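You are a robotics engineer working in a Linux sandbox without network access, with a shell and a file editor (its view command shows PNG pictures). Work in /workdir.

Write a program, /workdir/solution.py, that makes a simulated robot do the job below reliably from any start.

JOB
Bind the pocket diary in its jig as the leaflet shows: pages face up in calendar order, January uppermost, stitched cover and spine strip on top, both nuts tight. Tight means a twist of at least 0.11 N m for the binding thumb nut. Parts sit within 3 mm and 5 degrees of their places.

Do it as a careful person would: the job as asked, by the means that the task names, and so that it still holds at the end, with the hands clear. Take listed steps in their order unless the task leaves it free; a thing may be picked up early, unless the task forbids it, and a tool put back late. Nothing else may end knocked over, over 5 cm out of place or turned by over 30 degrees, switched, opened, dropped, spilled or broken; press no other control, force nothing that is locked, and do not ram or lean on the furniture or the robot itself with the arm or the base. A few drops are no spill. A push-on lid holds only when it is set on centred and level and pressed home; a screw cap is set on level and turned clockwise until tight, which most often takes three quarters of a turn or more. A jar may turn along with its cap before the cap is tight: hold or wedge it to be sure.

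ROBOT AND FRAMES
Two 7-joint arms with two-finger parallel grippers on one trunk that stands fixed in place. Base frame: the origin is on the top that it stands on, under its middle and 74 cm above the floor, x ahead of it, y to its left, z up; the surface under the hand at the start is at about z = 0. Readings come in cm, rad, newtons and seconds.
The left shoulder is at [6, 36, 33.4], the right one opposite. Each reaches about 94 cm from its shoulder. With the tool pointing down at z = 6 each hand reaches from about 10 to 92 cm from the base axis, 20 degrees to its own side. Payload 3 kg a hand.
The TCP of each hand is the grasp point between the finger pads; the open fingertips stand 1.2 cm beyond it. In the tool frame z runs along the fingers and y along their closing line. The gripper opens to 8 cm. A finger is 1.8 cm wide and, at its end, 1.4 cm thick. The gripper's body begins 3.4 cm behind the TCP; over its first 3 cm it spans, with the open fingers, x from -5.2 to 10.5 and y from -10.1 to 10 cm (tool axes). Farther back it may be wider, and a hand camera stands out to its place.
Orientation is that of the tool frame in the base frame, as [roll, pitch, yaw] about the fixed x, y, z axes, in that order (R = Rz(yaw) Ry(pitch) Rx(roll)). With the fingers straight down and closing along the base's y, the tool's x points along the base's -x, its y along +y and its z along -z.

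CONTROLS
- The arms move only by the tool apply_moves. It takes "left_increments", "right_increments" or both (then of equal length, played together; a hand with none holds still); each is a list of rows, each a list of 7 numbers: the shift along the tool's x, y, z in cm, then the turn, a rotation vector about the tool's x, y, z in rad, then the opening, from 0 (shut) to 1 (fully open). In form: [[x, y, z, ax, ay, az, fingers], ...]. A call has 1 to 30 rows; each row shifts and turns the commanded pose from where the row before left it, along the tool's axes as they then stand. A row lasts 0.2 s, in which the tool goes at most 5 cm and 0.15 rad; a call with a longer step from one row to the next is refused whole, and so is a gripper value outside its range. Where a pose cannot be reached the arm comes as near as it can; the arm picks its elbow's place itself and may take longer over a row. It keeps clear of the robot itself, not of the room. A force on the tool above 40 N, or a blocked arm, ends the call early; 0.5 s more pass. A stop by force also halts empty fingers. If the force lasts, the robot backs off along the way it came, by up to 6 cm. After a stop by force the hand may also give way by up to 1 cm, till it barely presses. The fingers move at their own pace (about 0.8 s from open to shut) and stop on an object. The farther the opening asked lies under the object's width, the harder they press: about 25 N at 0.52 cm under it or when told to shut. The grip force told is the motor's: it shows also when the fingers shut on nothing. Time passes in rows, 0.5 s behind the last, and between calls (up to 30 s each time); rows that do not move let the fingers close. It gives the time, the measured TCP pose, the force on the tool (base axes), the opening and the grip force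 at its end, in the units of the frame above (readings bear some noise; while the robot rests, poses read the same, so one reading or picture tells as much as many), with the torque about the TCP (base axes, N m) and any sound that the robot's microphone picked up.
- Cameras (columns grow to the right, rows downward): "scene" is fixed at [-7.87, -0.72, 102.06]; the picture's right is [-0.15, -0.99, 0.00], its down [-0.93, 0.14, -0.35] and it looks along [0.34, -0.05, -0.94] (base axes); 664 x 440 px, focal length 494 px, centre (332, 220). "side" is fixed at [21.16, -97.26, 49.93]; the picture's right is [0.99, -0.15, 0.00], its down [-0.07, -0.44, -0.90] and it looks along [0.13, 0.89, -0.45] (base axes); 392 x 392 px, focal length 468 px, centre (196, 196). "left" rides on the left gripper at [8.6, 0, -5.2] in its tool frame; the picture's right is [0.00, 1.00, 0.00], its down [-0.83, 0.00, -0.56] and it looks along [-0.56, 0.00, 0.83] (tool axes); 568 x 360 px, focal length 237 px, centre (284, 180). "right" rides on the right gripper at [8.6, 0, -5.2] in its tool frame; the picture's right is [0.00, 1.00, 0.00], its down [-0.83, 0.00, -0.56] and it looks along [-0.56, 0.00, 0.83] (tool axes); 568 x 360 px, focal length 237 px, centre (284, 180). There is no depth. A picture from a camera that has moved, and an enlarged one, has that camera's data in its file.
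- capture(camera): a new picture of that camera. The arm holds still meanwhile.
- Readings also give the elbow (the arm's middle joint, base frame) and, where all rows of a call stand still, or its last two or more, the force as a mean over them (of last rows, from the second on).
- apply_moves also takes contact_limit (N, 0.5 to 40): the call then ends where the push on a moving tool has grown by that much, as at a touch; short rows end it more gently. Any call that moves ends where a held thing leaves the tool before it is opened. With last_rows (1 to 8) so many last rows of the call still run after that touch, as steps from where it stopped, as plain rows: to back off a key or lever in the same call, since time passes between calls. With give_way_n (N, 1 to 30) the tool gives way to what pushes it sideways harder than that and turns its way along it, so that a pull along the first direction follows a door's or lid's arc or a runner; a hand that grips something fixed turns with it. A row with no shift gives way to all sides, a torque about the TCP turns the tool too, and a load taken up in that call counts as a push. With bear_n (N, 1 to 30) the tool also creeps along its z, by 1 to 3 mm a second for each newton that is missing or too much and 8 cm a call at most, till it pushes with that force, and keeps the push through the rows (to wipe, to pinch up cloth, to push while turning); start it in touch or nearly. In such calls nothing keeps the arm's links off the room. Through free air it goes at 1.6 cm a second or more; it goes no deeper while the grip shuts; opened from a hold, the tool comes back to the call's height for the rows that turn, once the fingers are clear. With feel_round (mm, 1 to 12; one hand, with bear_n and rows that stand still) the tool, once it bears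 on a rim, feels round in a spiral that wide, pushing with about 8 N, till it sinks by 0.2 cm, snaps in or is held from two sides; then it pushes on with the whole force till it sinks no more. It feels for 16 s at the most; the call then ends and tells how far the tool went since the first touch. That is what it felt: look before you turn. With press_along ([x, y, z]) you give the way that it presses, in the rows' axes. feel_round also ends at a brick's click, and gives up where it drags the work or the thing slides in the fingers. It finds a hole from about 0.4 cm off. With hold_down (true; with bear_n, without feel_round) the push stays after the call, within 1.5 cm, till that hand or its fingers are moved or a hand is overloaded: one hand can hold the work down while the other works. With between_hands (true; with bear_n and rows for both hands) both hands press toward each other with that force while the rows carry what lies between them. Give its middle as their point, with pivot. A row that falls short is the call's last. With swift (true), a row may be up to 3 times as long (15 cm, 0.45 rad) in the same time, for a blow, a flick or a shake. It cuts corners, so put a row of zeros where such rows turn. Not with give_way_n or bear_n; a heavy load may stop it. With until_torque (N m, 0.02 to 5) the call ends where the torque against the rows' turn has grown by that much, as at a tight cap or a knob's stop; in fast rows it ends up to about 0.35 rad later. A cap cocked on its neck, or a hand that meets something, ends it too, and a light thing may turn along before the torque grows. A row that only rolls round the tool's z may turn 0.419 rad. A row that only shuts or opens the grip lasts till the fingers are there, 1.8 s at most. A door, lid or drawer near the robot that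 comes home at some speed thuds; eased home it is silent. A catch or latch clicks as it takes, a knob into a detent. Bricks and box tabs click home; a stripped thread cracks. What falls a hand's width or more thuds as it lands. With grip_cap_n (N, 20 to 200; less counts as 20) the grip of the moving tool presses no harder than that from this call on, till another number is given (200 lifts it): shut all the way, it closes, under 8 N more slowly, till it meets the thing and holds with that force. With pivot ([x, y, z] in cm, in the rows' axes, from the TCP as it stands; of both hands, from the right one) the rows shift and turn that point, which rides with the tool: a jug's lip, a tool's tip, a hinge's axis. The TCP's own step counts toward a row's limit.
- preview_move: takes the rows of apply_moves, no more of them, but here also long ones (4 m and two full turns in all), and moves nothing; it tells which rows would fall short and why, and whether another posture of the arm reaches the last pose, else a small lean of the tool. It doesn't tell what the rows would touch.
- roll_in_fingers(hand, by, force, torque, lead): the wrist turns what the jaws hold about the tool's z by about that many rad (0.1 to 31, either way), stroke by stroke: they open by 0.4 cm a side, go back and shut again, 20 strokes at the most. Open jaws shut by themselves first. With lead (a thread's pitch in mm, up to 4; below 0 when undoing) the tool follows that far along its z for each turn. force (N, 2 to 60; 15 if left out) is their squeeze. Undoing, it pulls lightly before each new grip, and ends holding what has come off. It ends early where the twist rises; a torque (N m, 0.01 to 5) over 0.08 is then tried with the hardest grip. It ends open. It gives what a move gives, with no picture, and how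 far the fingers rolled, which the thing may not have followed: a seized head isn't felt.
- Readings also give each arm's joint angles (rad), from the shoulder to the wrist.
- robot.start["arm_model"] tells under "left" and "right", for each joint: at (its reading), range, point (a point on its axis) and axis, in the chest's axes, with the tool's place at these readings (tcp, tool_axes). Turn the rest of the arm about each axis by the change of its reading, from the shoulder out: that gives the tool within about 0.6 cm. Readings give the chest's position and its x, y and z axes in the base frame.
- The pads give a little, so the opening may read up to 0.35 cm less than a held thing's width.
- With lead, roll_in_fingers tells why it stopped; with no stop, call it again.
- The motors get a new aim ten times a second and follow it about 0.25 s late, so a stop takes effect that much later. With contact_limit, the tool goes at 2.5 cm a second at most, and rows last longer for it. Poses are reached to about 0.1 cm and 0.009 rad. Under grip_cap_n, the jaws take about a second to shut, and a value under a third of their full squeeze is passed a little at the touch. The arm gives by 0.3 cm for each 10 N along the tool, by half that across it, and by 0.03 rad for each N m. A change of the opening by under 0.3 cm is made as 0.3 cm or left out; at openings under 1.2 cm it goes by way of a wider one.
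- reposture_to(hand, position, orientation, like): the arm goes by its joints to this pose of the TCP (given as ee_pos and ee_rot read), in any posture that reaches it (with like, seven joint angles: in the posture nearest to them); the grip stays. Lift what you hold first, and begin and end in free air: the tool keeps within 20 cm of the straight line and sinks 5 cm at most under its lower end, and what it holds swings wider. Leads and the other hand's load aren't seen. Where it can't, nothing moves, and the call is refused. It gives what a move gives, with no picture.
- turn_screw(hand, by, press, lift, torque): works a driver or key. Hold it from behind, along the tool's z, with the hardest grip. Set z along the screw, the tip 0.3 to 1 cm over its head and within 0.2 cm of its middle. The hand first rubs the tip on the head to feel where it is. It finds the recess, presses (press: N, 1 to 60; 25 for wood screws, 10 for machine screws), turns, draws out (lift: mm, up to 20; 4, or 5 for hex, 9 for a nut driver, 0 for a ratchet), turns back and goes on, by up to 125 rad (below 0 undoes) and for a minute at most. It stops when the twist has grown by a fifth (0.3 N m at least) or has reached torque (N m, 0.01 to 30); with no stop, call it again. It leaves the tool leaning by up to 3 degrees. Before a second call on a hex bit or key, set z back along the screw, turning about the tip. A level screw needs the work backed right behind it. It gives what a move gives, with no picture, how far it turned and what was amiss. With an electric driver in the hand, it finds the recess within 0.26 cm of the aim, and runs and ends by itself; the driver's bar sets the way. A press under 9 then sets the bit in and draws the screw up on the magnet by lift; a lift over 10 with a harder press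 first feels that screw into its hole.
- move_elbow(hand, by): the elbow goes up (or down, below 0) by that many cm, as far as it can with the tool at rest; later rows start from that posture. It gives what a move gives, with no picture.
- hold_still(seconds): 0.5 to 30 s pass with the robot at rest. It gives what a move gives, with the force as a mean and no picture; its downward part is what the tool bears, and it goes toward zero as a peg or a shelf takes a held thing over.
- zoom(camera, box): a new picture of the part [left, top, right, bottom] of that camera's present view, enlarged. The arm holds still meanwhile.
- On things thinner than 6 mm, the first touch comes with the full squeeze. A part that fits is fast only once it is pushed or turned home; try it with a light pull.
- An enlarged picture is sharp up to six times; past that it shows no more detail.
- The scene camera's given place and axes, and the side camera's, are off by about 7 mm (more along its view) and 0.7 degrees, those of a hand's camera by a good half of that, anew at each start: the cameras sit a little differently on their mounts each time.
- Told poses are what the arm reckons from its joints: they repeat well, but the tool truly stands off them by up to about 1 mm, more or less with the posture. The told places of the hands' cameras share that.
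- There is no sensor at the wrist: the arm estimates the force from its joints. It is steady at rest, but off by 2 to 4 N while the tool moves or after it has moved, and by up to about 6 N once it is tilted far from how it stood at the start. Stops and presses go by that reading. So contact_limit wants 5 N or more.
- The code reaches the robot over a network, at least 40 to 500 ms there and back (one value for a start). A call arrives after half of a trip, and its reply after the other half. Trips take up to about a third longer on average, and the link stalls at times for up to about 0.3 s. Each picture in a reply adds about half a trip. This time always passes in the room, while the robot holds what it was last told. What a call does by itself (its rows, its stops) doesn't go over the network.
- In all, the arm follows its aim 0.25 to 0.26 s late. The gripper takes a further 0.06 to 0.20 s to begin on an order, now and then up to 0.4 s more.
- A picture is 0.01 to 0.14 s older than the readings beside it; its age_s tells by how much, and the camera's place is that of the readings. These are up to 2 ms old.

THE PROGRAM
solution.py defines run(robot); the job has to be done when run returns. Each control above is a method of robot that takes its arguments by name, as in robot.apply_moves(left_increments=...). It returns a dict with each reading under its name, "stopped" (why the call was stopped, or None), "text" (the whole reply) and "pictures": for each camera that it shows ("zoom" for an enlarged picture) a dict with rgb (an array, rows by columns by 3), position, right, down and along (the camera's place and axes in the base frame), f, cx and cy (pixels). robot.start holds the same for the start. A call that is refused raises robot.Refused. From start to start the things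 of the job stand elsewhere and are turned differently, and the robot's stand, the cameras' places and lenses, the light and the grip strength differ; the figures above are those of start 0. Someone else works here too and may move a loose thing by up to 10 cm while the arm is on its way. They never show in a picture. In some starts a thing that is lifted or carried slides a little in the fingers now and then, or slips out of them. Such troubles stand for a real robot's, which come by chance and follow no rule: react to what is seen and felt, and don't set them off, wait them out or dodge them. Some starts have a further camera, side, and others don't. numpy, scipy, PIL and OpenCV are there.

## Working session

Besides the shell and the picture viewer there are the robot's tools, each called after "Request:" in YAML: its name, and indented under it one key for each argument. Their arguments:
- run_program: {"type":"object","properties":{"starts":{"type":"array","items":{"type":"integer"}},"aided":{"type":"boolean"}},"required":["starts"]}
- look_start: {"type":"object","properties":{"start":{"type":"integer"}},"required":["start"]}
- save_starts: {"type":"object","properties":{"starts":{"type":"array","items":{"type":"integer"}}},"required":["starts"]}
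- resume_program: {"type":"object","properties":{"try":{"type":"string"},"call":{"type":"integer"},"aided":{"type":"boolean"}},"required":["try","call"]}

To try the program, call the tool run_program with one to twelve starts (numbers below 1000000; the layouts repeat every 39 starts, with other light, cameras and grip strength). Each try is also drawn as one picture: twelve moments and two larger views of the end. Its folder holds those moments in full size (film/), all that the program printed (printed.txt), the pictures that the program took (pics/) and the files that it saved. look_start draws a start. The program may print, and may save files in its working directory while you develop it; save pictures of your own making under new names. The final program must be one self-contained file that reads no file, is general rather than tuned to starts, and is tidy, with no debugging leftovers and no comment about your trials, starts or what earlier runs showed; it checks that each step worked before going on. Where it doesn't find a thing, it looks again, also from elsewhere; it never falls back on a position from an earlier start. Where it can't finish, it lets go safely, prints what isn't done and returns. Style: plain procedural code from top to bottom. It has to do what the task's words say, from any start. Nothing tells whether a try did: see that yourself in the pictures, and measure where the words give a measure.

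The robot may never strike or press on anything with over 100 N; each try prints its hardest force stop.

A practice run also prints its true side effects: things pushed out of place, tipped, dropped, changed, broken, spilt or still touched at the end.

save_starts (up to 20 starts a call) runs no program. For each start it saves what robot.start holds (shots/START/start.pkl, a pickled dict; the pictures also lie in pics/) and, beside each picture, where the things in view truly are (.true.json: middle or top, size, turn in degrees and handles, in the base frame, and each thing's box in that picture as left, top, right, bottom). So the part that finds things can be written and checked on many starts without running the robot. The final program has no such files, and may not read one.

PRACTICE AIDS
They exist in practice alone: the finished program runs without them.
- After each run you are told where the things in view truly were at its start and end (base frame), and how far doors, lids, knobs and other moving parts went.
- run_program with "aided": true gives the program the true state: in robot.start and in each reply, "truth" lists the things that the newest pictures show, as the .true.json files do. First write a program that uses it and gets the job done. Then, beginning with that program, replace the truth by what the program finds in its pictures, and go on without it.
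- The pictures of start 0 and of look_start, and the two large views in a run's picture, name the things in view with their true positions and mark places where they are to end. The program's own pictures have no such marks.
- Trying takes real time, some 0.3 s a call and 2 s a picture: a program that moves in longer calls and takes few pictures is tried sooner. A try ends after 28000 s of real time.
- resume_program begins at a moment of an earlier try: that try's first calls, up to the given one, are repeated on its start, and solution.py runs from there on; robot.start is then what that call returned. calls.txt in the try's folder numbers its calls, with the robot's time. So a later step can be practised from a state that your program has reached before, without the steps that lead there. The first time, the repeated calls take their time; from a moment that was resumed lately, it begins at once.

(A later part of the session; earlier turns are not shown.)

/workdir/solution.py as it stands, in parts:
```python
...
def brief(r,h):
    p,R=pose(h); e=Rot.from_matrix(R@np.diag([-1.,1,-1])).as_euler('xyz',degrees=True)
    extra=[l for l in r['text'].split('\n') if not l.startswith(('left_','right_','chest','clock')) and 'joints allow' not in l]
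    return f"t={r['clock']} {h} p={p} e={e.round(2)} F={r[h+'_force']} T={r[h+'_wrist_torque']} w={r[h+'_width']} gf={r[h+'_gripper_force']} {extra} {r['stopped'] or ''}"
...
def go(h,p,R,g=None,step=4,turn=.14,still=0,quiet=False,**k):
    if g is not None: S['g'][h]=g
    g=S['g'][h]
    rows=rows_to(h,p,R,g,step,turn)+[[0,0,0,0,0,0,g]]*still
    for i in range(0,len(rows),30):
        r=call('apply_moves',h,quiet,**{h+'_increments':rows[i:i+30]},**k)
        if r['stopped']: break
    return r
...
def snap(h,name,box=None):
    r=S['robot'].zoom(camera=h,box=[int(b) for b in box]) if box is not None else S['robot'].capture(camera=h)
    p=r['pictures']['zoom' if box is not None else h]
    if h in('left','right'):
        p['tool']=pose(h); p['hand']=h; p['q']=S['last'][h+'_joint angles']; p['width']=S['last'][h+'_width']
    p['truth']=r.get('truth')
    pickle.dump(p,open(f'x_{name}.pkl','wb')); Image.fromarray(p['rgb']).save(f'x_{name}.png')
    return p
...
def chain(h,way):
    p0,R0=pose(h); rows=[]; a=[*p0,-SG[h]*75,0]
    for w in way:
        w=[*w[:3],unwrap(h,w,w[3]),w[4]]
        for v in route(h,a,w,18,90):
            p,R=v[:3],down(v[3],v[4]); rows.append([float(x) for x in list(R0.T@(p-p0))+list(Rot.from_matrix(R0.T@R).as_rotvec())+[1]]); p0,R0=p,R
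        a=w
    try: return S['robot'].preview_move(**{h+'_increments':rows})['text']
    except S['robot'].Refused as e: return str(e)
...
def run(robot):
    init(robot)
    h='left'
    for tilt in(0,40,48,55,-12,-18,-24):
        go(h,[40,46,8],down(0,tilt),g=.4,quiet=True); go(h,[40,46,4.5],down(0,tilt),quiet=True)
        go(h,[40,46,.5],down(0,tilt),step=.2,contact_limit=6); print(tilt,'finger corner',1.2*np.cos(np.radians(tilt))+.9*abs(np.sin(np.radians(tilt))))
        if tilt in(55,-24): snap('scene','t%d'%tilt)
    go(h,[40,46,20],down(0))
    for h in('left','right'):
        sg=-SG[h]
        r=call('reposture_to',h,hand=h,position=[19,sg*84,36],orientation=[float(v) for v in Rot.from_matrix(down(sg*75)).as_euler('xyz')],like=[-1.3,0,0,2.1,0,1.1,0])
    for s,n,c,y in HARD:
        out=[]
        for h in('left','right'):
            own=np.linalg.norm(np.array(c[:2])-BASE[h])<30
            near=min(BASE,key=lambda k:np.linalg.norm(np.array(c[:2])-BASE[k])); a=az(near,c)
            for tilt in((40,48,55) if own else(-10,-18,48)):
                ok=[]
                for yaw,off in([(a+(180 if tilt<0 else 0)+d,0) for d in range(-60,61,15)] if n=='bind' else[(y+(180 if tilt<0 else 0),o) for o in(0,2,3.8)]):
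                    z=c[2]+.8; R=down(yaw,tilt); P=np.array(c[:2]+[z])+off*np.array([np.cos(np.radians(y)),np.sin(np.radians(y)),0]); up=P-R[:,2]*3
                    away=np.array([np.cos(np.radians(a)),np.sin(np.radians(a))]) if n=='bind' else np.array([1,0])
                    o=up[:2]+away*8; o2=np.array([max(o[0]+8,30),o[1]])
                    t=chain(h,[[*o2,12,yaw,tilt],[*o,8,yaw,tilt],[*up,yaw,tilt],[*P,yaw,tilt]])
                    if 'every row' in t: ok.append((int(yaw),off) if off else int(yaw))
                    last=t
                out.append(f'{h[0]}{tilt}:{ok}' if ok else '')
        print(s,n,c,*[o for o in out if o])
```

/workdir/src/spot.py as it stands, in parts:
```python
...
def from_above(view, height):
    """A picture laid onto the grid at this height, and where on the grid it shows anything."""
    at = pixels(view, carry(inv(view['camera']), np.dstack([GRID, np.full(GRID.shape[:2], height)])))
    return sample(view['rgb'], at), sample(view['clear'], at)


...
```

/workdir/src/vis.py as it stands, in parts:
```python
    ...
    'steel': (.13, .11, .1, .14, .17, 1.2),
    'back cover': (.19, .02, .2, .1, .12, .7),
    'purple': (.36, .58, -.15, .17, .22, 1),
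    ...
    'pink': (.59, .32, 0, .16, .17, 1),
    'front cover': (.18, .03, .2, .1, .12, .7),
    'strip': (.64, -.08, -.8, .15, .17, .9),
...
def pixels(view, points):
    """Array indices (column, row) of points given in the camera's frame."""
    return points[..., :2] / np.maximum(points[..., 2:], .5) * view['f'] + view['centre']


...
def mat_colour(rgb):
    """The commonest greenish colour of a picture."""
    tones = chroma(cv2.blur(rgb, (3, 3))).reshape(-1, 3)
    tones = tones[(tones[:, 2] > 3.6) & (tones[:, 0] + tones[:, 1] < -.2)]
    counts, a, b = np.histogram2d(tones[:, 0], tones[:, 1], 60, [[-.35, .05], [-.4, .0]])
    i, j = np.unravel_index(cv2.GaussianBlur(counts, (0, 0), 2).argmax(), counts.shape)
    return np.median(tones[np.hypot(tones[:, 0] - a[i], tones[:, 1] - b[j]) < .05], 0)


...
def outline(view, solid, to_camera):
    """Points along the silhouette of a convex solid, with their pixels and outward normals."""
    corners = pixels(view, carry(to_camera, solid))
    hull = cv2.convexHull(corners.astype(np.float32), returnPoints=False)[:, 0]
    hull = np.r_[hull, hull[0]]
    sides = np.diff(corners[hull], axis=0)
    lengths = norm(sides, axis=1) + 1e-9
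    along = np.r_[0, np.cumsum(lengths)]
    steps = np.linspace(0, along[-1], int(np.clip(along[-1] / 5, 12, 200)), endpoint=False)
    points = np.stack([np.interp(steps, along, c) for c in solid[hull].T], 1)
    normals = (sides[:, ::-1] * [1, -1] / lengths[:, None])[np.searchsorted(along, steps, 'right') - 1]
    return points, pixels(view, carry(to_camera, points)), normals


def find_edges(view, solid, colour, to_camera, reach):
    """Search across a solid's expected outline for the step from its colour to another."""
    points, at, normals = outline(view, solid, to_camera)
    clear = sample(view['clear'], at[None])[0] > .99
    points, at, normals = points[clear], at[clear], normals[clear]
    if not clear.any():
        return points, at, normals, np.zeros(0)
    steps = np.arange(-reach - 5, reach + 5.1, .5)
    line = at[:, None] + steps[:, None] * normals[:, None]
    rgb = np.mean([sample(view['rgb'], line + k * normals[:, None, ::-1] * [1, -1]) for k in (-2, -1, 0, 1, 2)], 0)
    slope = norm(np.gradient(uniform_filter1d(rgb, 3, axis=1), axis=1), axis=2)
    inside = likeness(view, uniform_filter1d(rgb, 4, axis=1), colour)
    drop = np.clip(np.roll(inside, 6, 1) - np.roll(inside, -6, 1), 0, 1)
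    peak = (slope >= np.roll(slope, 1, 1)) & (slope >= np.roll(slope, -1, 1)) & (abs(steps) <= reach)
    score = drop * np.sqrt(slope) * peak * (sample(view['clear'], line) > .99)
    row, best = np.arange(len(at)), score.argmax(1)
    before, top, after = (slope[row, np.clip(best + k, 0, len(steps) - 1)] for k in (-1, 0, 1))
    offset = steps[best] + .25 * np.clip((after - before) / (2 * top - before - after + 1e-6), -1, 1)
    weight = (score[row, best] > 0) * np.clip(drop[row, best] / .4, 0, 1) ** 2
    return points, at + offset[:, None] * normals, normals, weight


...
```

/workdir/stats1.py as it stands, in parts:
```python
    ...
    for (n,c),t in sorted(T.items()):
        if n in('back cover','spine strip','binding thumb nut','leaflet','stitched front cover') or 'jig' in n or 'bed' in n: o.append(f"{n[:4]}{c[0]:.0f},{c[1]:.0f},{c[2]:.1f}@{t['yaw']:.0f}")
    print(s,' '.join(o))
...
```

```bash
cd /workdir; cat > src/sol.py <<'E'
"""Bind the pocket diary: stack covers, page blocks and spine strip on the posts in the jig, then tighten both nuts.

Lengths are in cm, angles in rad, poses are 4 x 4 matrices. A thing's own frame has its origin under its middle,
x along its length and the holes or posts toward +y.
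"""
import cv2
import numpy as np
from numpy.linalg import inv, norm
from scipy.ndimage import uniform_filter1d
from scipy.spatial.transform import Rotation

ORDER = ['back cover', 'purple page block', 'orange page block', 'blue page block', 'yellow page block',
         'green page block', 'pink page block', 'front cover', 'spine strip']
SIZES = {**dict.fromkeys(ORDER, (10.4, 5.5, .4)), 'back cover': (10.8, 5.8, .3), 'front cover': (10.8, 5.8, .3),
         'spine strip': (10, 1.5, .4), 'nut': (1.74, 1.74, 1.25), 'jig': (16.94, 11.94, .88), 'leaflet': (4, 42, 0)}
LIES_AT = {**dict.fromkeys(ORDER, 2), 'spine strip': 1.6, 'nut': 0}
# Colours as log(R/G), log(B/G) and log brightness relative to the table mat, then their tolerances.
COLOURS = {
    'mat': (0, 0, -.2, .1, .12, 1.2),
    'jig': (.4, -.28, -.1, .13, .14, .8),
    'screw': (.13, .11, .1, .14, .17, 1.2),
    'board': (.42, -.08, -.7, .2, .2, 1),
    'leaflet': (.16, .08, .2, .08, .1, .7),
    'back cover': (.19, .02, .2, .1, .12, .7),
    'purple page block': (.36, .58, -.15, .17, .22, 1),
    'orange page block': (.62, -.46, -.15, .14, .2, 1),
    'blue page block': (-.2, .45, -.1, .17, .2, 1),
    'yellow page block': (.26, -.72, -.05, .14, .24, 1),
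    'green page block': (-.23, -.29, -.1, .15, .17, 1),
    'pink page block': (.59, .32, 0, .16, .17, 1),
    'front cover': (.18, .03, .2, .1, .12, .7),
    'spine strip': (.64, -.08, -.8, .15, .17, .9),
    'nut': (.42, -.7, -.4, .25, .42, 1.4)}
POSTS = np.array([[3.3, 1.9, 0], [-3.3, 1.9, 0]])
BED, WALL_TOP, POST_TIP, STACK_TOP = 2.6, 3.5, 6.8, 6.0
NUT_PITCH = .08
SIDE = {'left': 1, 'right': -1}
BASES = {'left': np.array([6, 36]), 'right': np.array([6, -36])}
DOWN = np.diag([-1., 1, -1, 1])
CELL = .25
GRID = np.stack(np.meshgrid(np.arange(-8, 72, CELL), np.arange(-80, 64, CELL), indexing='ij'), -1)

state = {}


class Trouble(Exception):
    """A step cannot be finished."""


# ---------------------------------------------------------------- geometry

def frame(position, rotation):
    pose = np.eye(4)
    pose[:3, :3], pose[:3, 3] = rotation, position
    return pose


def shift(x=0., y=0., z=0., rx=0., ry=0., rz=0.):
    return frame([x, y, z], Rotation.from_rotvec([rx, ry, rz]).as_matrix())


def carry(pose, points):
    return np.asarray(points) @ pose[:3, :3].T + pose[:3, 3]


def heading(pose):
    return np.arctan2(pose[1, 0] - pose[0, 1], pose[0, 0] + pose[1, 1])


def lean(pose):
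    return np.arccos(min(abs(pose[2, 2]), 1))


def level(pose, height):
    return shift(*pose[:2, 3], height, rz=heading(pose))


def apart(one, other):
    return norm(one[:3, 3] - other[:3, 3])


def block(length, width, high, low=0.):
    return np.array([[x * length / 2, y * width / 2, z] for x in (-1, 1) for y in (-1, 1) for z in (low, high)])


def lathe(profile, x=0., y=0.):
    turn = np.linspace(0, 2 * np.pi, 32, endpoint=False)
    return np.vstack([np.c_[x + r * np.cos(turn), y + r * np.sin(turn), np.full(32, z)] for r, z in profile])


def model_of(name):
    """The convex solids, each with its colour, whose outlines show a thing in a picture."""
    if name == 'jig':
        screws = [(lathe([(.35, 1), (.35, 1.1)], x, y), 'screw') for x in (-7.4, 7.4) for y in (-4.8, 4.8)]
        return [(block(*SIZES[name]), name)] + screws
    if name == 'nut':
        return [(lathe([(.8, 0), (.87, .08), (.87, .92), (.8, 1), (.6, 1.14), (.3, 1.23), (.01, 1.25)]), name)]
    if name == 'post':
        return [(lathe([(.25, STACK_TOP), (.25, POST_TIP - .25), (.18, POST_TIP - .07), (.01, POST_TIP)]), 'nut')]
    if name == 'back cover':
        return [(block(10.3, 5.3, .3, .3), name)]
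    return [(block(*SIZES[name]), name)]


# ---------------------------------------------------------------- pictures

def pixels(view, points):
    """Array indices (column, row) of points given in the camera's frame."""
    return points[..., :2] / np.maximum(points[..., 2:], .5) * view['f'] + view['centre']


def sample(image, at):
    return cv2.remap(image, at[..., 0].astype(np.float32), at[..., 1].astype(np.float32), cv2.INTER_LINEAR)


def chroma(rgb):
    logs = np.log(rgb + 4)
    return np.stack([logs[..., 0] - logs[..., 1], logs[..., 2] - logs[..., 1], logs.mean(-1)], -1)


def mat_colour(rgb):
    """The commonest greenish colour of a picture."""
    tones = chroma(cv2.blur(rgb, (3, 3))).reshape(-1, 3)
    tones = tones[(tones[:, 2] > 3.6) & (tones[:, 0] + tones[:, 1] < -.2)]
    counts, a, b = np.histogram2d(tones[:, 0], tones[:, 1], 60, [[-.35, .05], [-.4, 0]])
    i, j = np.unravel_index(cv2.GaussianBlur(counts, (0, 0), 2).argmax(), counts.shape)
    return np.median(tones[np.hypot(tones[:, 0] - a[i], tones[:, 1] - b[j]) < .05], 0)


def likeness(view, rgb, colour):
    tone = np.array(COLOURS[colour])
    return 1 / (1 + (((chroma(rgb) - state['mat'][view['name']] - tone[:3]) / tone[3:]) ** 2).sum(-1) ** 2)


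def camera_of(view):
    return view['told'] @ state['mount'][view['name']]


def hide(view, solid, pose):
    """Leave the part of a picture that a solid covers out of all later searches."""
    corners = pixels(view, carry(inv(camera_of(view)) @ pose, solid))
    cv2.fillConvexPoly(view['clear'], cv2.convexHull(corners.astype(np.int32)), 0)


def look(name=None, zoom_on=None):
    """Take a picture, by default with the working hand, and if asked twice enlarged around a point."""
    name = name or state['hand']
    if zoom_on is None:
        picture = state['robot'].capture(camera=name)['pictures'][name]
    else:
        wide = state['wide view']
        half = (wide['centre'] + .5) / 2
        middle = pixels(wide, carry(inv(camera_of(wide)) @ wide['tool'] @ inv(tool()), zoom_on)).clip(half, 3 * half)
        box = np.r_[middle - half, middle + half].astype(int).tolist()
        picture = state['robot'].zoom(camera=name, box=box)['pictures']['zoom']
    axes = Rotation.from_matrix(np.transpose([picture['right'], picture['down'], picture['along']]))
    view = {'name': name, 'rgb': picture['rgb'].astype(np.float32), 'f': picture['f'],
            'centre': np.array([picture['cx'], picture['cy']]) - .5, 'told': frame(picture['position'], axes.as_matrix()),
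            'clear': np.zeros(picture['rgb'].shape[:2], np.float32)}
    view['clear'][3:-3, 3:-3] = 1
    if name in SIDE:
        view['tool'] = tool()
        pad = block(2, 1.6, 1.25, -1) + [0, .8, 0]
        shank = np.array([[x, y, z] for x in (-1.1, 1.1) for y, z in [(.7, -.8), (1.7, 1), (3.5, -3.4), (2, -3.4)]])
        for solid in (pad, shank):
            for side in (-1, 1):
                hide(view, (solid + [0, width() / 2 - .15, 0]) * [1, side, 1], view['tool'])
        if zoom_on is None:
            state['wide view'] = view
    return view


def from_above(view, height):
    """A picture laid onto the grid at this height, and where on the grid it shows anything."""
    at = pixels(view, carry(inv(camera_of(view)), np.dstack([GRID, np.full(GRID.shape[:2], height)])))
    return sample(view['rgb'], at), sample(view['clear'], at)


def spot(view, name, height, near=(30, -10), within=80):
    """The pose at which a thing's colour and size match a picture best, or None if they match nowhere."""
    rgb, seen = from_above(view, height + SIZES[name][2] / 2)
    match = likeness(view, rgb, name) * seen
    if name == 'back cover':
        flower = seen * (chroma(rgb)[..., 0] - state['mat'][view['name']][0] > .7)
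        match -= 5 * flower
    half = np.array(SIZES[name][:2]) / 2
    reach = int(norm(half + 1) / CELL)
    offsets = np.dstack(np.mgrid[-reach:reach + 1, -reach:reach + 1]) * CELL
    allowed = norm(GRID - near, axis=2) < within
    best, pose = .25, None
    for yaw in np.radians({'nut': [0], 'leaflet': range(-30, 31, 2)}.get(name, range(-90, 90, 6))):
        turned = offsets @ shift(rz=yaw)[:2, :2]
        outside = norm(offsets, axis=2) - half[0] if name == 'nut' else (abs(turned) - half).max(2)
        inner = outside < -.1
        ring = (outside > .4) & (outside < 1) & (name != 'leaflet' or turned[..., 0] < 0)
        scores = cv2.filter2D(match, -1, inner / inner.sum()) - 2 * cv2.filter2D(match.clip(0), -1, ring / ring.sum())
        cell = np.unravel_index((scores * allowed).argmax(), scores.shape)
        if scores[cell] * allowed[cell] > best:
            best, pose = scores[cell], shift(*GRID[cell], height, rz=yaw)
    return pose


def outline(view, solid, to_camera):
    """Points along the silhouette of a convex solid, with their pixels and outward normals."""
    corners = pixels(view, carry(to_camera, solid))
    hull = cv2.convexHull(corners.astype(np.float32), returnPoints=False)[:, 0]
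    hull = np.r_[hull, hull[0]]
    sides = np.diff(corners[hull], axis=0)
    lengths = norm(sides, axis=1) + 1e-9
    along = np.r_[0, np.cumsum(lengths)]
    steps = np.linspace(0, along[-1], int(np.clip(along[-1] / 5, 12, 200)), endpoint=False)
    points = np.stack([np.interp(steps, along, c) for c in solid[hull].T], 1)
    normals = (sides[:, ::-1] * [1, -1] / lengths[:, None])[np.searchsorted(along, steps, 'right') - 1]
    return points, pixels(view, carry(to_camera, points)), normals


def find_edges(view, solid, colour, to_camera, reach):
    """Search across a solid's expected outline for the step from its colour to another."""
    points, at, normals = outline(view, solid, to_camera)
    clear = sample(view['clear'], at[None])[0] > .99
    points, at, normals = points[clear], at[clear], normals[clear]
    if not clear.any():
        return points, at, normals, np.zeros(0)
    steps = np.arange(-reach - 5, reach + 5.1, .5)
    line = at[:, None] + steps[:, None] * normals[:, None]
    rgb = np.mean([sample(view['rgb'], line + k * normals[:, None, ::-1] * [1, -1]) for k in (-2, -1, 0, 1, 2)], 0)
    slope = norm(np.gradient(uniform_filter1d(rgb, 3, axis=1), axis=1), axis=2)
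    inside = likeness(view, uniform_filter1d(rgb, 4, axis=1), colour)
    drop = np.clip(np.roll(inside, 6, 1) - np.roll(inside, -6, 1), 0, 1)
    peak = (slope >= np.roll(slope, 1, 1)) & (slope >= np.roll(slope, -1, 1)) & (abs(steps) <= reach)
    score = drop * np.sqrt(slope) * peak * (sample(view['clear'], line) > .99)
    row, best = np.arange(len(at)), score.argmax(1)
    before, top, after = (slope[row, np.clip(best + k, 0, len(steps) - 1)] for k in (-1, 0, 1))
    offset = steps[best] + .25 * np.clip((after - before) / (2 * top - before - after + 1e-6), -1, 1)
    weight = (score[row, best] > 0) * np.clip(drop[row, best] / .4, 0, 1) ** 2
    return points, at + offset[:, None] * normals, normals, weight


def fit(views, name, place, slack, reaches):
    """Find the numbers x, each about as large as its slack, with which place(x, view) lays a thing's
    outlines on the pictures. Also gives the share of those outlines that the pictures confirm."""
    slack = np.maximum(slack, 1e-6)
    x = np.zeros(len(slack))
    for reach in reaches:
        found = [[find_edges(v, *solid, place(x, v), reach) for solid in model_of(name)] for v in views]
        edges = [[np.concatenate(column) for column in zip(*solids)] for solids in found]
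        weight = np.concatenate([e[3] for e in edges])

        def misfit(x):
            return np.concatenate([((pixels(v, carry(place(x, v), points)) - at) * normals).sum(1)
                                   for v, (points, at, normals, _) in zip(views, edges)])

        for scale in (1, .5, .3, .2, .2):
            miss = misfit(x)
            slopes = np.stack([misfit(x + d) - miss for d in np.diag(slack) * 1e-3], 1) * 1e3
            trust = weight / (1 + (miss / (scale * reach)) ** 2) ** 2 / (.2 * reach + .9) ** 2
            x = x - slack * np.linalg.solve(slopes.T * trust @ slopes + np.eye(len(x)), slopes.T @ (trust * miss) + x / slack)
    return x, np.sum(weight * (abs(misfit(x)) < 1.5)) / max(len(weight), 12)


def refine(views, name, pose, slack, reaches=(20, 10, 5, 3)):
    """A thing's pose fitted to pictures, with slack along and about its own axes, and the share confirmed."""
    x, share = fit(views, name, lambda x, view: inv(camera_of(view)) @ pose @ shift(*x), slack, reaches)
    return pose @ shift(*x), share


def locate(views, name, guess):
    """The pose of a thing that lies about at the guess, or None."""
    tilt = 0 if name == 'nut' else .1
    pose, share = refine(views, name, guess, (1, 1, 1 if len(views) > 1 or tilt else 0, tilt, tilt, .1))
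    for height in (LIES_AT[name], 0):
        if abs(pose[2, 3] - height) < .3 and lean(pose) < (.25 if name == 'spine strip' else .06):
            pose, share = refine(views, name, level(pose, height), (.3, .3, 0, 0, 0, .03), (5, 3))
    if share < .45:
        return None
    if name not in ('nut', 'spine strip'):
        holes = lathe([(.08, SIZES[name][2]), (.2, SIZES[name][2])])[None] + POSTS[:, None]
        bright = [sample(views[0]['rgb'], pixels(views[0], carry(inv(camera_of(views[0])) @ pose, holes * side))).mean()
                  for side in ([1, 1, 1], [1, -1, 1])]
        if bright[1] < .85 * bright[0]:
            pose = pose @ shift(rz=np.pi)
    return pose


# ---------------------------------------------------------------- moving

def call(control, **arguments):
    state['reading'] = getattr(state['robot'], control)(**arguments)
    return state['reading']


def tool(hand=None):
    hand = hand or state['hand']
    return frame(state['reading'][f'{hand}_ee_pos'], Rotation.from_euler('xyz', state['reading'][f'{hand}_ee_rot']).as_matrix())


def width():
    return state['reading'][f"{state['hand']}_width"]


def rows_through(poses, step, turn):
    rows = []
    for start, end in zip(poses, poses[1:]):
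        twist = Rotation.from_matrix(start[:3, :3].T @ end[:3, :3]).as_rotvec()
        count = int(max(apart(start, end) / step, norm(twist) / turn)) + 1
        for k in range(count):
            axes = start[:3, :3] @ Rotation.from_rotvec(twist * k / count).as_matrix()
            rows.append([*axes.T @ (end[:3, 3] - start[:3, 3]) / count, *twist / count, state['opening'] / 8])
    return np.array(rows).tolist()


def move(*poses, step=4., turn=.14, **options):
    """Take the working hand through these poses; tells whether it got there without being stopped."""
    rows = rows_through([tool(), *poses], step, turn)
    for first in range(0, len(rows), 30):
        reply = call('apply_moves', **{f"{state['hand']}_increments": rows[first:first + 30]}, **options)
        if reply['stopped'] or 'out of reach' in reply['text']:
            return False
    return True


def raise_by(height, **options):
    return move(shift(z=height) @ tool(), **options)


def fingers(opening):
    state['opening'] = opening
    call('apply_moves', **{f"{state['hand']}_increments": [[0, 0, 0, 0, 0, 0, opening / 8]]})


def stance(hand, pose):
    """A tool pose as position, yaw within the wrist's range, and lean."""
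    out = pose[:2, 3] - BASES[hand]
    middle = np.arctan2(out[1], out[0]) - SIDE[hand] * np.pi / 4
    yaw = middle + (heading(pose @ DOWN) - middle + np.pi) % (2 * np.pi) - np.pi
    return np.r_[pose[:3, 3], yaw, Rotation.from_matrix((shift(rz=-yaw) @ pose @ DOWN)[:3, :3]).as_rotvec()[:2]]


def in_lane(hand, x, y, z, yaw, roll, pitch):
    """The nearest tool pose in the free lane between the robot and the leaflet, above all the work."""
    least = max(28, BASES[hand][0] + np.sqrt(max(31 ** 2 - (y - BASES[hand][1]) ** 2, 0)))
    return shift(np.clip(x, least, 41), y, max(z, 9.5), rz=yaw) @ shift(rx=roll, ry=pitch) @ DOWN


def route(hand, start, end):
    first, last = stance(hand, start), stance(hand, end)
    count = int(max(abs(last[1] - first[1]) / 14, abs(last[3] - first[3]) / 1.2)) + 2
    return [in_lane(hand, *between) for between in np.linspace(first, last, count)] + [end]


def travel(pose):
    return move(*route(state['hand'], tool(), pose))


def reachable(hand, *poses):
    """Whether a hand can travel to the first of these poses and go on through the others."""
    rows = rows_through([tool(hand), *route(hand, tool(hand), poses[0]), *poses[1:]], 100, 3)
    try:
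        return 'every row is in reach' in state['robot'].preview_move(**{f'{hand}_increments': rows})['text']
    except state['robot'].Refused:
        return False


def park():
    """Swing the working arm out to its side, out of the other arm's and the scene camera's way."""
    hand = state['hand']
    if hand:
        travel(shift(40, 36 * SIDE[hand], 24) @ DOWN)
        turned = Rotation.from_matrix((shift(rz=1.3 * SIDE[hand]) @ DOWN)[:3, :3])
        call('reposture_to', hand=hand, position=[19, 84 * SIDE[hand], 36], orientation=turned.as_euler('xyz').tolist(),
             like=[-1.3, 0, 0, 2.1, 0, 1.1, 0])
        state['hand'] = None


def use(hand):
    if hand != state['hand']:
        park()
        state['hand'] = hand


# ---------------------------------------------------------------- the room

def finger_points(opening):
    return np.array([[x, side * (opening / 2 + y), z] for x in (-.9, 0, .9) for side in (-1, 1) for y in (0, .7, 1.4)
                     for z in (1.2, 0, -1.5)])


def body_points():
    palm = [[x, y, z] for x, z in [(-2, -3.4), (-1, -3.4), (0, -3.4), (1, -3.4), (2, -3.4), (-3, -6), (3, -6), (-3, -10), (3, -10)]
            for y in np.arange(-10, 10.1, .5)]
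    back = [[x, y, z] for x, z in [(-3, -3.8), (-4, -4.1), (-5.2, -4.6), (-5.2, -7), (-5.2, -10)] for y in np.arange(-4, 4.1, .5)]
    camera = [[x, y, z] for x, z in [(5, -5), (7, -4), (10.5, -3.4), (11, -5.5), (10, -8)] for y in np.arange(-2.5, 2.6, .5)]
    return np.vstack([palm, back, camera, lathe([(5, z) for z in range(-28, -11, 4)])])


BODY = body_points()


def clearance(pose, opening):
    """How far the hand at this pose stays from the leaflet, the jig, the camera mast and the arms' bases."""
    jig = state['jig']
    rounded_boxes = [(state['leaflet'] @ shift(-2.5, ry=.42), (0, 21, 30), 1),
                     (np.eye(4), (0, 0, 6), 5), (shift(-2.5, 0, 12), (9, 2, 1), 1), (shift(2, ry=-.18), (0, 0, 60), 2.5),
                     (shift(*BASES['left']), (0, 0, 40), 7.5), (shift(*BASES['right']), (0, 0, 40), 7.5),
                     (jig @ shift(4.8), (1.8, 3.6, WALL_TOP), 0), (jig @ shift(-4.8), (1.8, 3.6, WALL_TOP), 0),
                     *[(jig @ shift(*post), (0, 0, POST_TIP - .3), .3) for post in POSTS]]
    points = carry(pose, np.vstack([BODY, finger_points(opening)]))
    return min(norm((abs(carry(inv(centre), points)) - half).clip(0), axis=1).min() - radius - (radius == 0) * .01
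               for centre, half, radius in rounded_boxes)


def clutter(points):
    """How much of the boards, the strip rest and the jig lies under these points, from 0 to 1."""
    return sample(state['clutter'], ((points[None, :, :2] - GRID[0, 0]) / CELL)[..., ::-1])[0]


def has_room(hand, pose, opening):
    body = carry(pose, BODY)
    wrist = norm(carry(pose, [0, 0, -20])[:2] - BASES[hand])
    return 26 < wrist < 81 and clearance(pose, opening) > .4 and np.all(body[:, 2] > .4 + 2 * (clutter(body) > .3))


def survey():
    """Look at the whole table with both arms out of the way."""
    park()
    view = state['survey'] = look('scene')
    state['mat'].setdefault('scene', mat_colour(view['rgb']))
    rgb, seen = from_above(view, .6)
    wooden = np.maximum(likeness(view, rgb, 'board'), likeness(view, rgb, 'jig')) * seen > .4
    wooden = cv2.morphologyEx(wooden.astype(np.float32), cv2.MORPH_OPEN, np.ones((3, 3)))
    state['clutter'] = cv2.GaussianBlur(wooden, (0, 0), .5 / CELL)
    return view


def calibrate(hand):
    """Look at the jig with the wrist turned several ways, to learn how the camera sits and where the jig is."""
    use(hand)
    views = []
    for yaw, height in [(0, 16), (-.9, 10), (0, 10), (.9, 13), (1.8, 10)]:
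        pose = in_lane(hand, *state['jig'][:2, 3], height, -SIDE[hand] * yaw, 0, 0)
        if reachable(hand, pose) and travel(pose):
            views.append(look())
    if len(views) < 3:
        raise Trouble(f'the {hand} hand does not reach the jig')
    state['mat'][hand] = mat_colour(np.vstack([view['rgb'] for view in views]))
    guess, _ = refine(views, 'jig', state['jig'], (2, 2, 0, 0, 0, .05), (40, 20, 10))
    x, share = fit(views, 'jig', lambda x, view: inv(view['told'] @ shift(*x[:6])) @ guess @ shift(*x[6:8], rz=x[8]),
                   (.4, .4, .4, .01, .01, .01, .5, .5, .02), (20, 10, 5, 3, 3))
    if share < .4:
        raise Trouble(f'the {hand} camera does not see the jig clearly')
    state['mount'][hand] = shift(*x[:6])
    state['jig'] = guess @ shift(*x[6:8], rz=x[8])


def set_up():
    for hand in SIDE:
        use(hand)
    view = survey()
    jig = state['jig'] = spot(view, 'jig', 0)
    if jig is None:
        raise Trouble('the jig was not found')
    for hand in ('right', 'left'):
        calibrate(hand)
    state['mount']['scene'] = inv(view['told']) @ shift(*(state['jig'] - jig)[:3, 3]) @ view['told']
    state['leaflet'] = spot(view, 'leaflet', 0, (60, 0), 40)
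    if state['leaflet'] is None:
        raise Trouble('the leaflet was not found')


def table_views():
    """Pictures of the table: the last survey, new ones, then what the hands' cameras see from several places."""
    yield state['survey']
    for _ in range(2):
        yield survey()
    for hand in ('right', 'left'):
        use(hand)
        for y, yaw in [(55, 0), (55, 2.6), (20, 2.6), (20, 0), (-5, 0), (-5, 2.6)]:
            pose = in_lane(hand, 30, SIDE[hand] * y, 26, -SIDE[hand] * yaw, 0, 0)
            if reachable(hand, pose) and travel(pose):
                yield look()


# ---------------------------------------------------------------- picking up and setting down

def open_width(name):
    return SIZES[name][1] + 1.7


def grip_on(name, yaw, tilt, offset):
    """The tool's pose in a thing's frame; the fingertips reach a little under a flat part and stay above a nut's base."""
    tips = 1.2 * np.cos(tilt) + .9 * abs(np.sin(tilt))
    height = tips + .2 if name == 'nut' else tips - .45 - .4 * abs(np.sin(tilt))
    return shift(offset, 0, height, rz=yaw) @ shift(.4 * np.sin(tilt), ry=tilt) @ DOWN


def goal_of(name):
    below = ORDER[:ORDER.index(name)]
    return state['jig'] @ state['seat'] @ shift(0, POSTS[0, 1] * (name == 'spine strip'), BED + sum(SIZES[n][2] for n in below))


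def way_in(pose):
    return [pose @ shift(z=-back) for back in (7, 3, 0)]


def choose_grip(name, pose, failed):
    """The plainest hand and grip that have room, reach the thing and can take it on from there."""
    options = []
    for hand in SIDE:
        for tilt in np.radians([0, 15, 28, 40, 48, -12, -20]):
            for yaw in np.radians(range(0, 360, 15) if name == 'nut' else [0, 180]):
                for offset in [0] if name == 'nut' else [0, -1.5, 1.5]:
                    grip = grip_on(name, yaw, tilt, offset)
                    at = pose @ grip
                    cost = (2 * abs(tilt) + .3 * abs(offset) + .4 * (hand != state['hand']) + .15 * abs(stance(hand, at)[3])
                            + .1 * max(norm(at[:2, 3] - BASES[hand]) - 70, 0) + failed.count((hand, yaw, tilt, offset)))
                    if name == 'nut':
                        cost += (tilt != 0) + 4 * clutter(carry(at, finger_points(open_width(name)))).mean()
                    options.append((cost, (hand, yaw, tilt, offset), grip))
    for _, choice, grip in sorted(options, key=lambda option: option[0]):
        hand = choice[0]
        way = way_in(pose @ grip)
        if name != 'nut':
            goal = goal_of(name)
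            over = level(goal, POST_TIP + 2.5) @ grip
            onward = route(hand, way[0], over) + [goal @ grip]
            if not has_room(hand, level(goal, POST_TIP - 1) @ grip, SIZES[name][1]):
                continue
        else:
            onward = route(hand, way[0], way[0])[:1]
        if all(has_room(hand, at, open_width(name)) for at in way) and reachable(hand, *way, way[0], *onward):
            return choice, grip
    raise Trouble(f'no hand reaches the {name}')


def holding(name):
    return abs(width() - SIZES[name][1] + .05) < .3


def pick(name, pose):
    """Look closely at a thing and lift it. Gives its pose in the tool's frame and where it lay, or None."""
    failed = []
    for _ in range(4):
        choice, grip = choose_grip(name, pose, failed)
        use(choice[0])
        state['opening'] = open_width(name)
        if not travel(way_in(pose @ grip)[0]):
            failed.append(choice)
            continue
        views = [look()]
        planned, guess = pose, spot(views[0], name, pose[2, 3], pose[:2, 3], 14)
        if guess is not None and np.cos(heading(guess) - heading(pose)) < 0:
            guess = guess @ shift(rz=np.pi)
        pose = None if guess is None else locate(views, name, guess)
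        if pose is None:
            return None
        if apart(pose, planned) > 2 or np.cos(heading(pose) - heading(planned)) < .95:
            continue
        move(way_in(pose @ grip)[1], contact_limit=8)
        views.append(look())
        planned, pose = pose, locate(views, name, pose)
        if pose is None:
            pose = planned
        elif close_on(name, pose @ grip):
            lay = refine([look()], name, pose, (.3, .3, 0, 0, 0, .05))[0]
            held = inv(tool()) @ lay
            raise_by(1)
            move(way_in(pose @ grip)[0])
            if holding(name):
                return held, lay
        else:
            failed.append(choice)
        fingers(open_width(name))
        move(way_in(pose @ grip)[0])
    return None


def close_on(name, at):
    """Go down to a grip, or nearly, if the fingertips meet what the thing lies on, and shut the fingers."""
    if not move(at @ shift(z=-1), at, step=.3, contact_limit=6):
        raise_by(.1)
        if apart(tool(), at) > .9:
            return False
    fingers(0)
    return holding(name)


def fetch(name):
    """Find a thing and pick it up. Gives its pose in the tool's frame and where it lay."""
    for view in table_views():
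        hide(view, block(30, 44, 0) + [15, 0, 0], state['leaflet'] @ shift(-2, ry=-1.1))
        for post in POSTS:
            hide(view, block(2.5, 2.5, POST_TIP + 1, STACK_TOP if name == 'nut' else POST_TIP), state['jig'] @ shift(*post))
        pose = spot(view, name, LIES_AT[name])
        if pose is not None:
            hide(view, block(*np.add(SIZES[name], .5)), pose)
            picked = pick(name, pose)
            if picked:
                return picked
    raise Trouble(f'the {name} was not found or could not be picked up')


def set_down(name, held):
    """Lay the held thing on a free spot of the mat where an upright hand can take it again; gives that place."""
    hand = state['hand']
    rgb, seen = from_above(state['survey'], 0)
    free = cv2.medianBlur((likeness(state['survey'], rgb, 'mat') * seen > .4).astype(np.uint8), 3)
    room = cv2.distanceTransform(free, cv2.DIST_L2, 5)[::8, ::8] * CELL
    places = GRID[::8, ::8][(room > SIZES[name][0] / 2 + 3) & (abs(GRID[::8, ::8, 0] - 34) < 12)]
    for place in sorted(places, key=lambda p: norm(p - tool()[:2, 3])):
        pose = shift(*place, rz=heading(tool() @ held))
        at = pose @ inv(held)
        way = [shift(z=6) @ at, shift(z=-.3) @ at]
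        if all(has_room(hand, p, open_width(name)) for p in (at, pose @ grip_on(name, 0, 0, 0))) and reachable(hand, *way):
            travel(way[0])
            move(shift(z=1) @ at)
            move(way[1], step=.2, contact_limit=5)
            raise_by(.05)
            fingers(open_width(name))
            raise_by(6)
            return pose
    raise Trouble(f'there is no free place for the {name}')


# ---------------------------------------------------------------- stacking

def see_held(view, name, held):
    """The held thing's pose in the tool's frame as a picture shows it, or None if it is gone."""
    for reaches in [(10, 5, 3), (60, 40, 20, 10, 5, 3)]:
        pose, share = refine([view], name, view['tool'] @ held, (1, .1, .5, .02, .2, .01), reaches)
        if share > .6 and holding(name):
            return inv(view['tool']) @ pose
    return None


def line_up(name, held, rim):
    """Bring the held part over its place step by step, judging part and jig from the same picture each time."""
    for step, gap in enumerate([1.2, .7, .35, .35, .35, .35, .35]):
        view = look()
        held = see_held(view, name, held)
        if held is None:
            return None
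        hide(view, block(*np.add(SIZES[name], .2), -.1), view['tool'] @ held)
        state['jig'] = refine([view], 'jig', state['jig'], (.15, .15, 0, 0, 0, .003), (6, 3))[0]
        target = level(goal_of(name), rim + gap)
        miss = (carry(view['tool'] @ held, POSTS) - carry(target, POSTS))
        if step > 2 and norm(miss[:, :2], axis=1).max() < .06:
            break
        move(target @ inv(held), step=.5)
    return held


def thread(name, held):
    """Lower the held part onto the posts, or the back cover into the jig, and let go. Tells whether it got that far."""
    rim = WALL_TOP if name == 'back cover' else POST_TIP
    travel(level(goal_of(name), POST_TIP + 2.5) @ inv(held))
    for _ in range(4):
        held = line_up(name, held, rim)
        if held is None:
            return False
        start = tool()
        tips = carry(start, finger_points(width()))[:, 2].min()
        drop = ((start @ held)[2, 3] - BED + .1) if name == 'back cover' else tips - goal_of(name)[2, 3] - .15
        while clearance(shift(z=-drop) @ start, width()) < .25:
            drop -= .1
        move(shift(z=-drop) @ start, step=.25, contact_limit=6)
        before, held = held, see_held(look(), name, held)
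        if held is None:
            return False
        now = tool() @ held
        if carry(now, POSTS)[:, 2].max() < rim - .5 and lean(now) < .1 and apart(before, held) < .4:
            fingers(SIZES[name][1] + 1.2)
            move(shift(z=POST_TIP + 3 - tool()[2, 3]) @ tool())
            return True
        move(shift(z=1.5) @ start, step=1)
    set_down(name, held)
    return False


def is_seated(name):
    goal = goal_of(name)
    pose, share = refine([look()], name, goal, (.15, .15, .3, .03, .03, .02), (10, 5, 3))
    seated = share > .5 and apart(pose, goal) < .25 and lean(pose) < .05
    if seated and name == 'back cover':
        state['seat'] = level(inv(state['jig']) @ pose, 0)
    return seated


def stack(name):
    for _ in range(5):
        held, _ = fetch(name)
        if thread(name, held) and is_seated(name):
            return
        fingers(open_width(name))
    raise Trouble(f'the {name} did not go into its place')


# ---------------------------------------------------------------- nuts

def over_post(post, height, yaw):
    return shift(*post[:2, 3], height, rz=yaw) @ DOWN


def fetch_nut():
    """Pick up a nut, and take it again from the mat until the upright hand holds it straight."""
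    picked = fetch('nut')
    for _ in range(5):
        held, lay = picked
        if lean(held) < .05 and abs(lay[2, 3]) < .01 and abs(held[0, 3]) < .2 and abs(held[2, 3] - 1.4) < .2:
            return held
        picked = pick('nut', set_down('nut', held)) or fetch('nut')
    raise Trouble('a nut could not be gripped straight')


def start_nut(post, held):
    """Set the held nut on a post's tip. Gives the post's pose, or None if the nut is no longer held as it was."""
    hand = state['hand']
    yaws = [yaw for yaw in -SIDE[hand] * np.array([0, .8, -.8, 1.6])
            if reachable(hand, over_post(post, 10, yaw), *[over_post(post, 7.3, yaw + turn) for turn in (0, -.7, .7)])]
    if not yaws:
        set_down('nut', held)
        return None
    spin = heading(over_post(post, 0, yaws[0]) @ held)
    travel(shift(*post[:2, 3], POST_TIP + 1.5, rz=spin) @ inv(held))
    for step, gap in enumerate([1.2, 1, .8, .8, .8, .8]):
        view = look(zoom_on=carry(tool(), [0, 0, 1.8]))
        seen, share = refine([view], 'nut', view['tool'] @ held, (.3, .3, 0, 0, 0, 0))
        if not holding('nut'):
            return None
        if share < .5 or apart(seen, view['tool'] @ held) > .15:
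            set_down('nut', held)
            return None
        hide(view, block(1.9, 1.9, 1.3, -.05), seen)
        post = refine([view], 'post', post, (.15, .15, 0, 0, 0, 0), (10, 5, 3))[0]
        if step > 1 and norm((seen - post)[:2, 3]) < .05:
            break
        move(shift(*(post - seen)[:2, 3], POST_TIP + gap - seen[2, 3]) @ tool(), step=.5)
    raise_by(-1.6, step=.15, contact_limit=5)
    return post


def roll(turns, torque):
    reply = call('roll_in_fingers', hand=state['hand'], by=2 * np.pi * turns, torque=torque, lead=10 * NUT_PITCH)
    state['opening'] = width()
    return 'twist at the wrist rose' in reply['text'], reply['fingers rolled'] / (2 * np.pi)


def screw_down(post):
    """Turn the nut that sits on a post until it resists. Tells whether it has run down onto the strip."""
    yaw = heading(tool() @ DOWN)
    height, done = tool()[2, 3], 0
    while done < 9:
        resists, turns = roll(2, .12)
        done += turns
        for _ in range(2):
            move(over_post(post, max(height - NUT_PITCH * done, STACK_TOP + 1.42), yaw), step=.5)
        if resists:
            break
    return done


def tighten(post):
    """Twist a nut on until the hardest grip slips round it."""
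    at = over_post(post, STACK_TOP + 1.42, heading(tool() @ DOWN))
    for _ in range(3):
        move(at, step=.5)
        move(at, step=.5)
        fingers(0)
        move(at @ shift(rz=.7), turn=.07)
        fingers(3)
    raise_by(3)


def nut_is_down(post):
    goal = post @ shift(z=STACK_TOP)
    pose, share = refine([look(zoom_on=goal[:3, 3])], 'nut', goal, (.03, .03, .5, 0, 0, 0))
    return share > .5 and apart(pose, goal) < .2


def fasten(index):
    for _ in range(5):
        held = fetch_nut()
        post = start_nut(level(state['jig'] @ state['seat'] @ shift(*POSTS[index]), 0), held)
        if post is not None:
            screw_down(post)
            tighten(post)
            if nut_is_down(post):
                return post
    raise Trouble('a nut did not go onto its post')


# ---------------------------------------------------------------- the job

def run(robot):
    state.update(robot=robot, reading=robot.start, hand=None, opening=8, mat={}, seat=np.eye(4),
                 mount=dict.fromkeys(['scene', *SIDE], np.eye(4)))
    try:
        set_up()
        for name in ORDER:
            stack(name)
        survey()
        posts = [fasten(index) for index in range(2)]
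        park()
    except Trouble as trouble:
        print(f'Not finished: {trouble}.')
E
cat > src/debug.py <<'E'


# ================= debugging wrapper (development only)
import time as _time, pickle as _pickle, traceback as _tb, inspect as _inspect
from PIL import Image as _Image
np.set_printoptions(precision=2, suppress=True, linewidth=200)
_D = dict(n=0, truth=[], t0=_time.time(), depth=0)
def _p(*a):
    print(f"{state['reading']['clock']:.0f}s c{_D.get('calls',0)}", ' ' * _D['depth'], *a, flush=True)
def _s(v):
    if isinstance(v, np.ndarray) and v.shape == (4, 4):
        w = v @ DOWN if v[2, 2] < 0 else v
        return f"[{v[0,3]:.2f} {v[1,3]:.2f} {v[2,3]:.2f} y{np.degrees(heading(w)):.1f} l{np.degrees(lean(v)):.1f}]"
    if isinstance(v, dict): return f"v{v.get('n')}"
    if isinstance(v, (tuple, list)): return '(' + ','.join(_s(x) for x in v) + ')'
    if isinstance(v, (float, np.floating)): return f'{v:.2f}'
    return str(v)
def _truth(name, pose):
    key = {'spine strip': 'spine strip', 'nut': 'thumb nut', 'front cover': 'front cover'}.get(name, name)
    T = [t for t in _D['truth'] if key in t['name']]
    if not T or pose is None: return ''
    t = min(T, key=lambda t: norm(np.array(t['centre'][:2]) - pose[:2, 3]))
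    return f"T{t['centre'][:2]} z{t['foot_top_z'][0]} y{t['yaw']+90:.0f} l{t['tilt']}"
class _Robot:
    def __init__(self, r): self.r = r; self.start = r.start; self.Refused = r.Refused
    def __getattr__(self, k):
        def f(**a):
            _D['calls'] = _D.get('calls', 0) + 1
            t = _time.time()
            out = getattr(self.r, k)(**a)
            _D[k] = _D.get(k, 0) + 1
            if out.get('truth') is not None and k in ('capture', 'zoom'): _D['truth'] = out['truth']
            extra = [l for l in out['text'].split('\n') if l and not l.startswith(('left_', 'right_', 'chest', 'clock')) and 'joints allow' not in l]
            if k in ('apply_moves', 'roll_in_fingers', 'reposture_to') and (out['stopped'] or extra):
                h = state['hand']; _p('   !', k, str(out['stopped'] or '')[:90], ' | '.join(extra)[:200], out[h + '_ee_pos'], 'F', out[h + '_force'], 'w', out[h + '_width'])
            if k == 'preview_move' and 'every row is in reach' not in out['text'] and VERBOSE > 1: _p('   preview', out['text'][:200].replace('\n', ' '))
            return out
        return f
VERBOSE = 1
def _wrap(name, before=False):
    f = globals()[name]
    def g(*a, **k):
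        if before: _p(name, *[_s(x) for x in a])
        _D['depth'] += before
        try: out = f(*a, **k)
        finally: _D['depth'] -= before
        tr = ''
        if name in ('refine', 'spot', 'locate'): tr = _truth(a[1], out[0] if name == 'refine' else out)
        if name == 'refine': _p(' refine', _s(a[0]), a[1][:6], _s(out), 'd', (inv(a[2]) @ out[0])[:3, 3], tr)
        elif name == 'spot': _p(' spot', _s(a[0]), a[1][:6], _s(out), tr)
        elif name == 'choose_grip': _p(' grip', out[0][0], np.degrees(out[0][1:3]), out[0][3], 'previews', _D.get('preview_move'))
        elif name == 'fingers': _p(' fingers', a[0], '->', width(), _s(tool()))
        elif name == 'calibrate': _p(' mount', state['mount'][a[0]][:3, 3], np.degrees(Rotation.from_matrix(state['mount'][a[0]][:3, :3]).as_rotvec()), _s(state['jig']), state['mat'][a[0]])
        elif name == 'fit':
            if len(a[3]) == 9: _p(' calib share', _s(out[1]), len(a[0]))
        else: _p('=', name, _s(out))
        return out
    globals()[name] = g
for _n in ('refine', 'spot', 'choose_grip', 'fingers', 'calibrate', 'fit', 'is_seated', 'close_on', 'roll'):
    _wrap(_n)
for _n in ('stack', 'pick', 'thread', 'set_down', 'fasten', 'start_nut', 'screw_down', 'tighten', 'survey'):
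    _wrap(_n, True)
_look = look
def look(*a, **k):
    v = _look(*a, **k); _D['n'] += 1; v['n'] = _D['n']
    d = {k: (x.astype(np.uint8) if k in ('rgb', 'clear') else x) for k, x in v.items()}
    d['jpg'] = cv2.imencode('.jpg', d.pop('rgb'), [1, 97, cv2.IMWRITE_JPEG_SAMPLING_FACTOR, cv2.IMWRITE_JPEG_SAMPLING_FACTOR_444])[1]; d['clear'] = cv2.imencode('.png', d['clear'])[1]
    d['truth'] = _D['truth']; _D.setdefault('views', {})[v['n']] = d
    return v
_run = run
def run(robot):
    try:
        _run(_Robot(robot))
    except Exception:
        print(_tb.format_exc())
    _pickle.dump((_D.get('views'), {k: state.get(k) for k in ('mat', 'mount', 'jig', 'leaflet', 'seat')}), open('x_views.pkl', 'wb'))
    print('real', round(_time.time() - _D['t0']), {k: v for k, v in _D.items() if isinstance(v, int)})
E
cat > mk.sh <<'E'
#!/bin/sh
cat src/sol.py src/debug.py $1 > solution.py; python3 -c "import ast;ast.parse(open('solution.py').read())"
E
chmod +x mk.sh; ./mk.sh; grep -n "fingers rolled" runs/01*/printed.txt | head -3 | cut -c1-600
```

```text
runs/012_start0/printed.txt:3:roll_i t=460.5 right p=[28.28 -3.07  7.81] e=[0.32 0.4  0.09] F=[0.0, -0.2, 0.3] T=[-0.06, 0.0, -0.04] w=2.81 gf=0.1 ['fingers rolled: 6.283', 'strokes: 3'] 
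runs/012_start0/printed.txt:22:fingers rolled: 6.283
runs/012_start0/printed.txt:24:{'stopped': None, 'clock': 460.5, 'fingers rolled': 6.283, 'strokes': 3}
```

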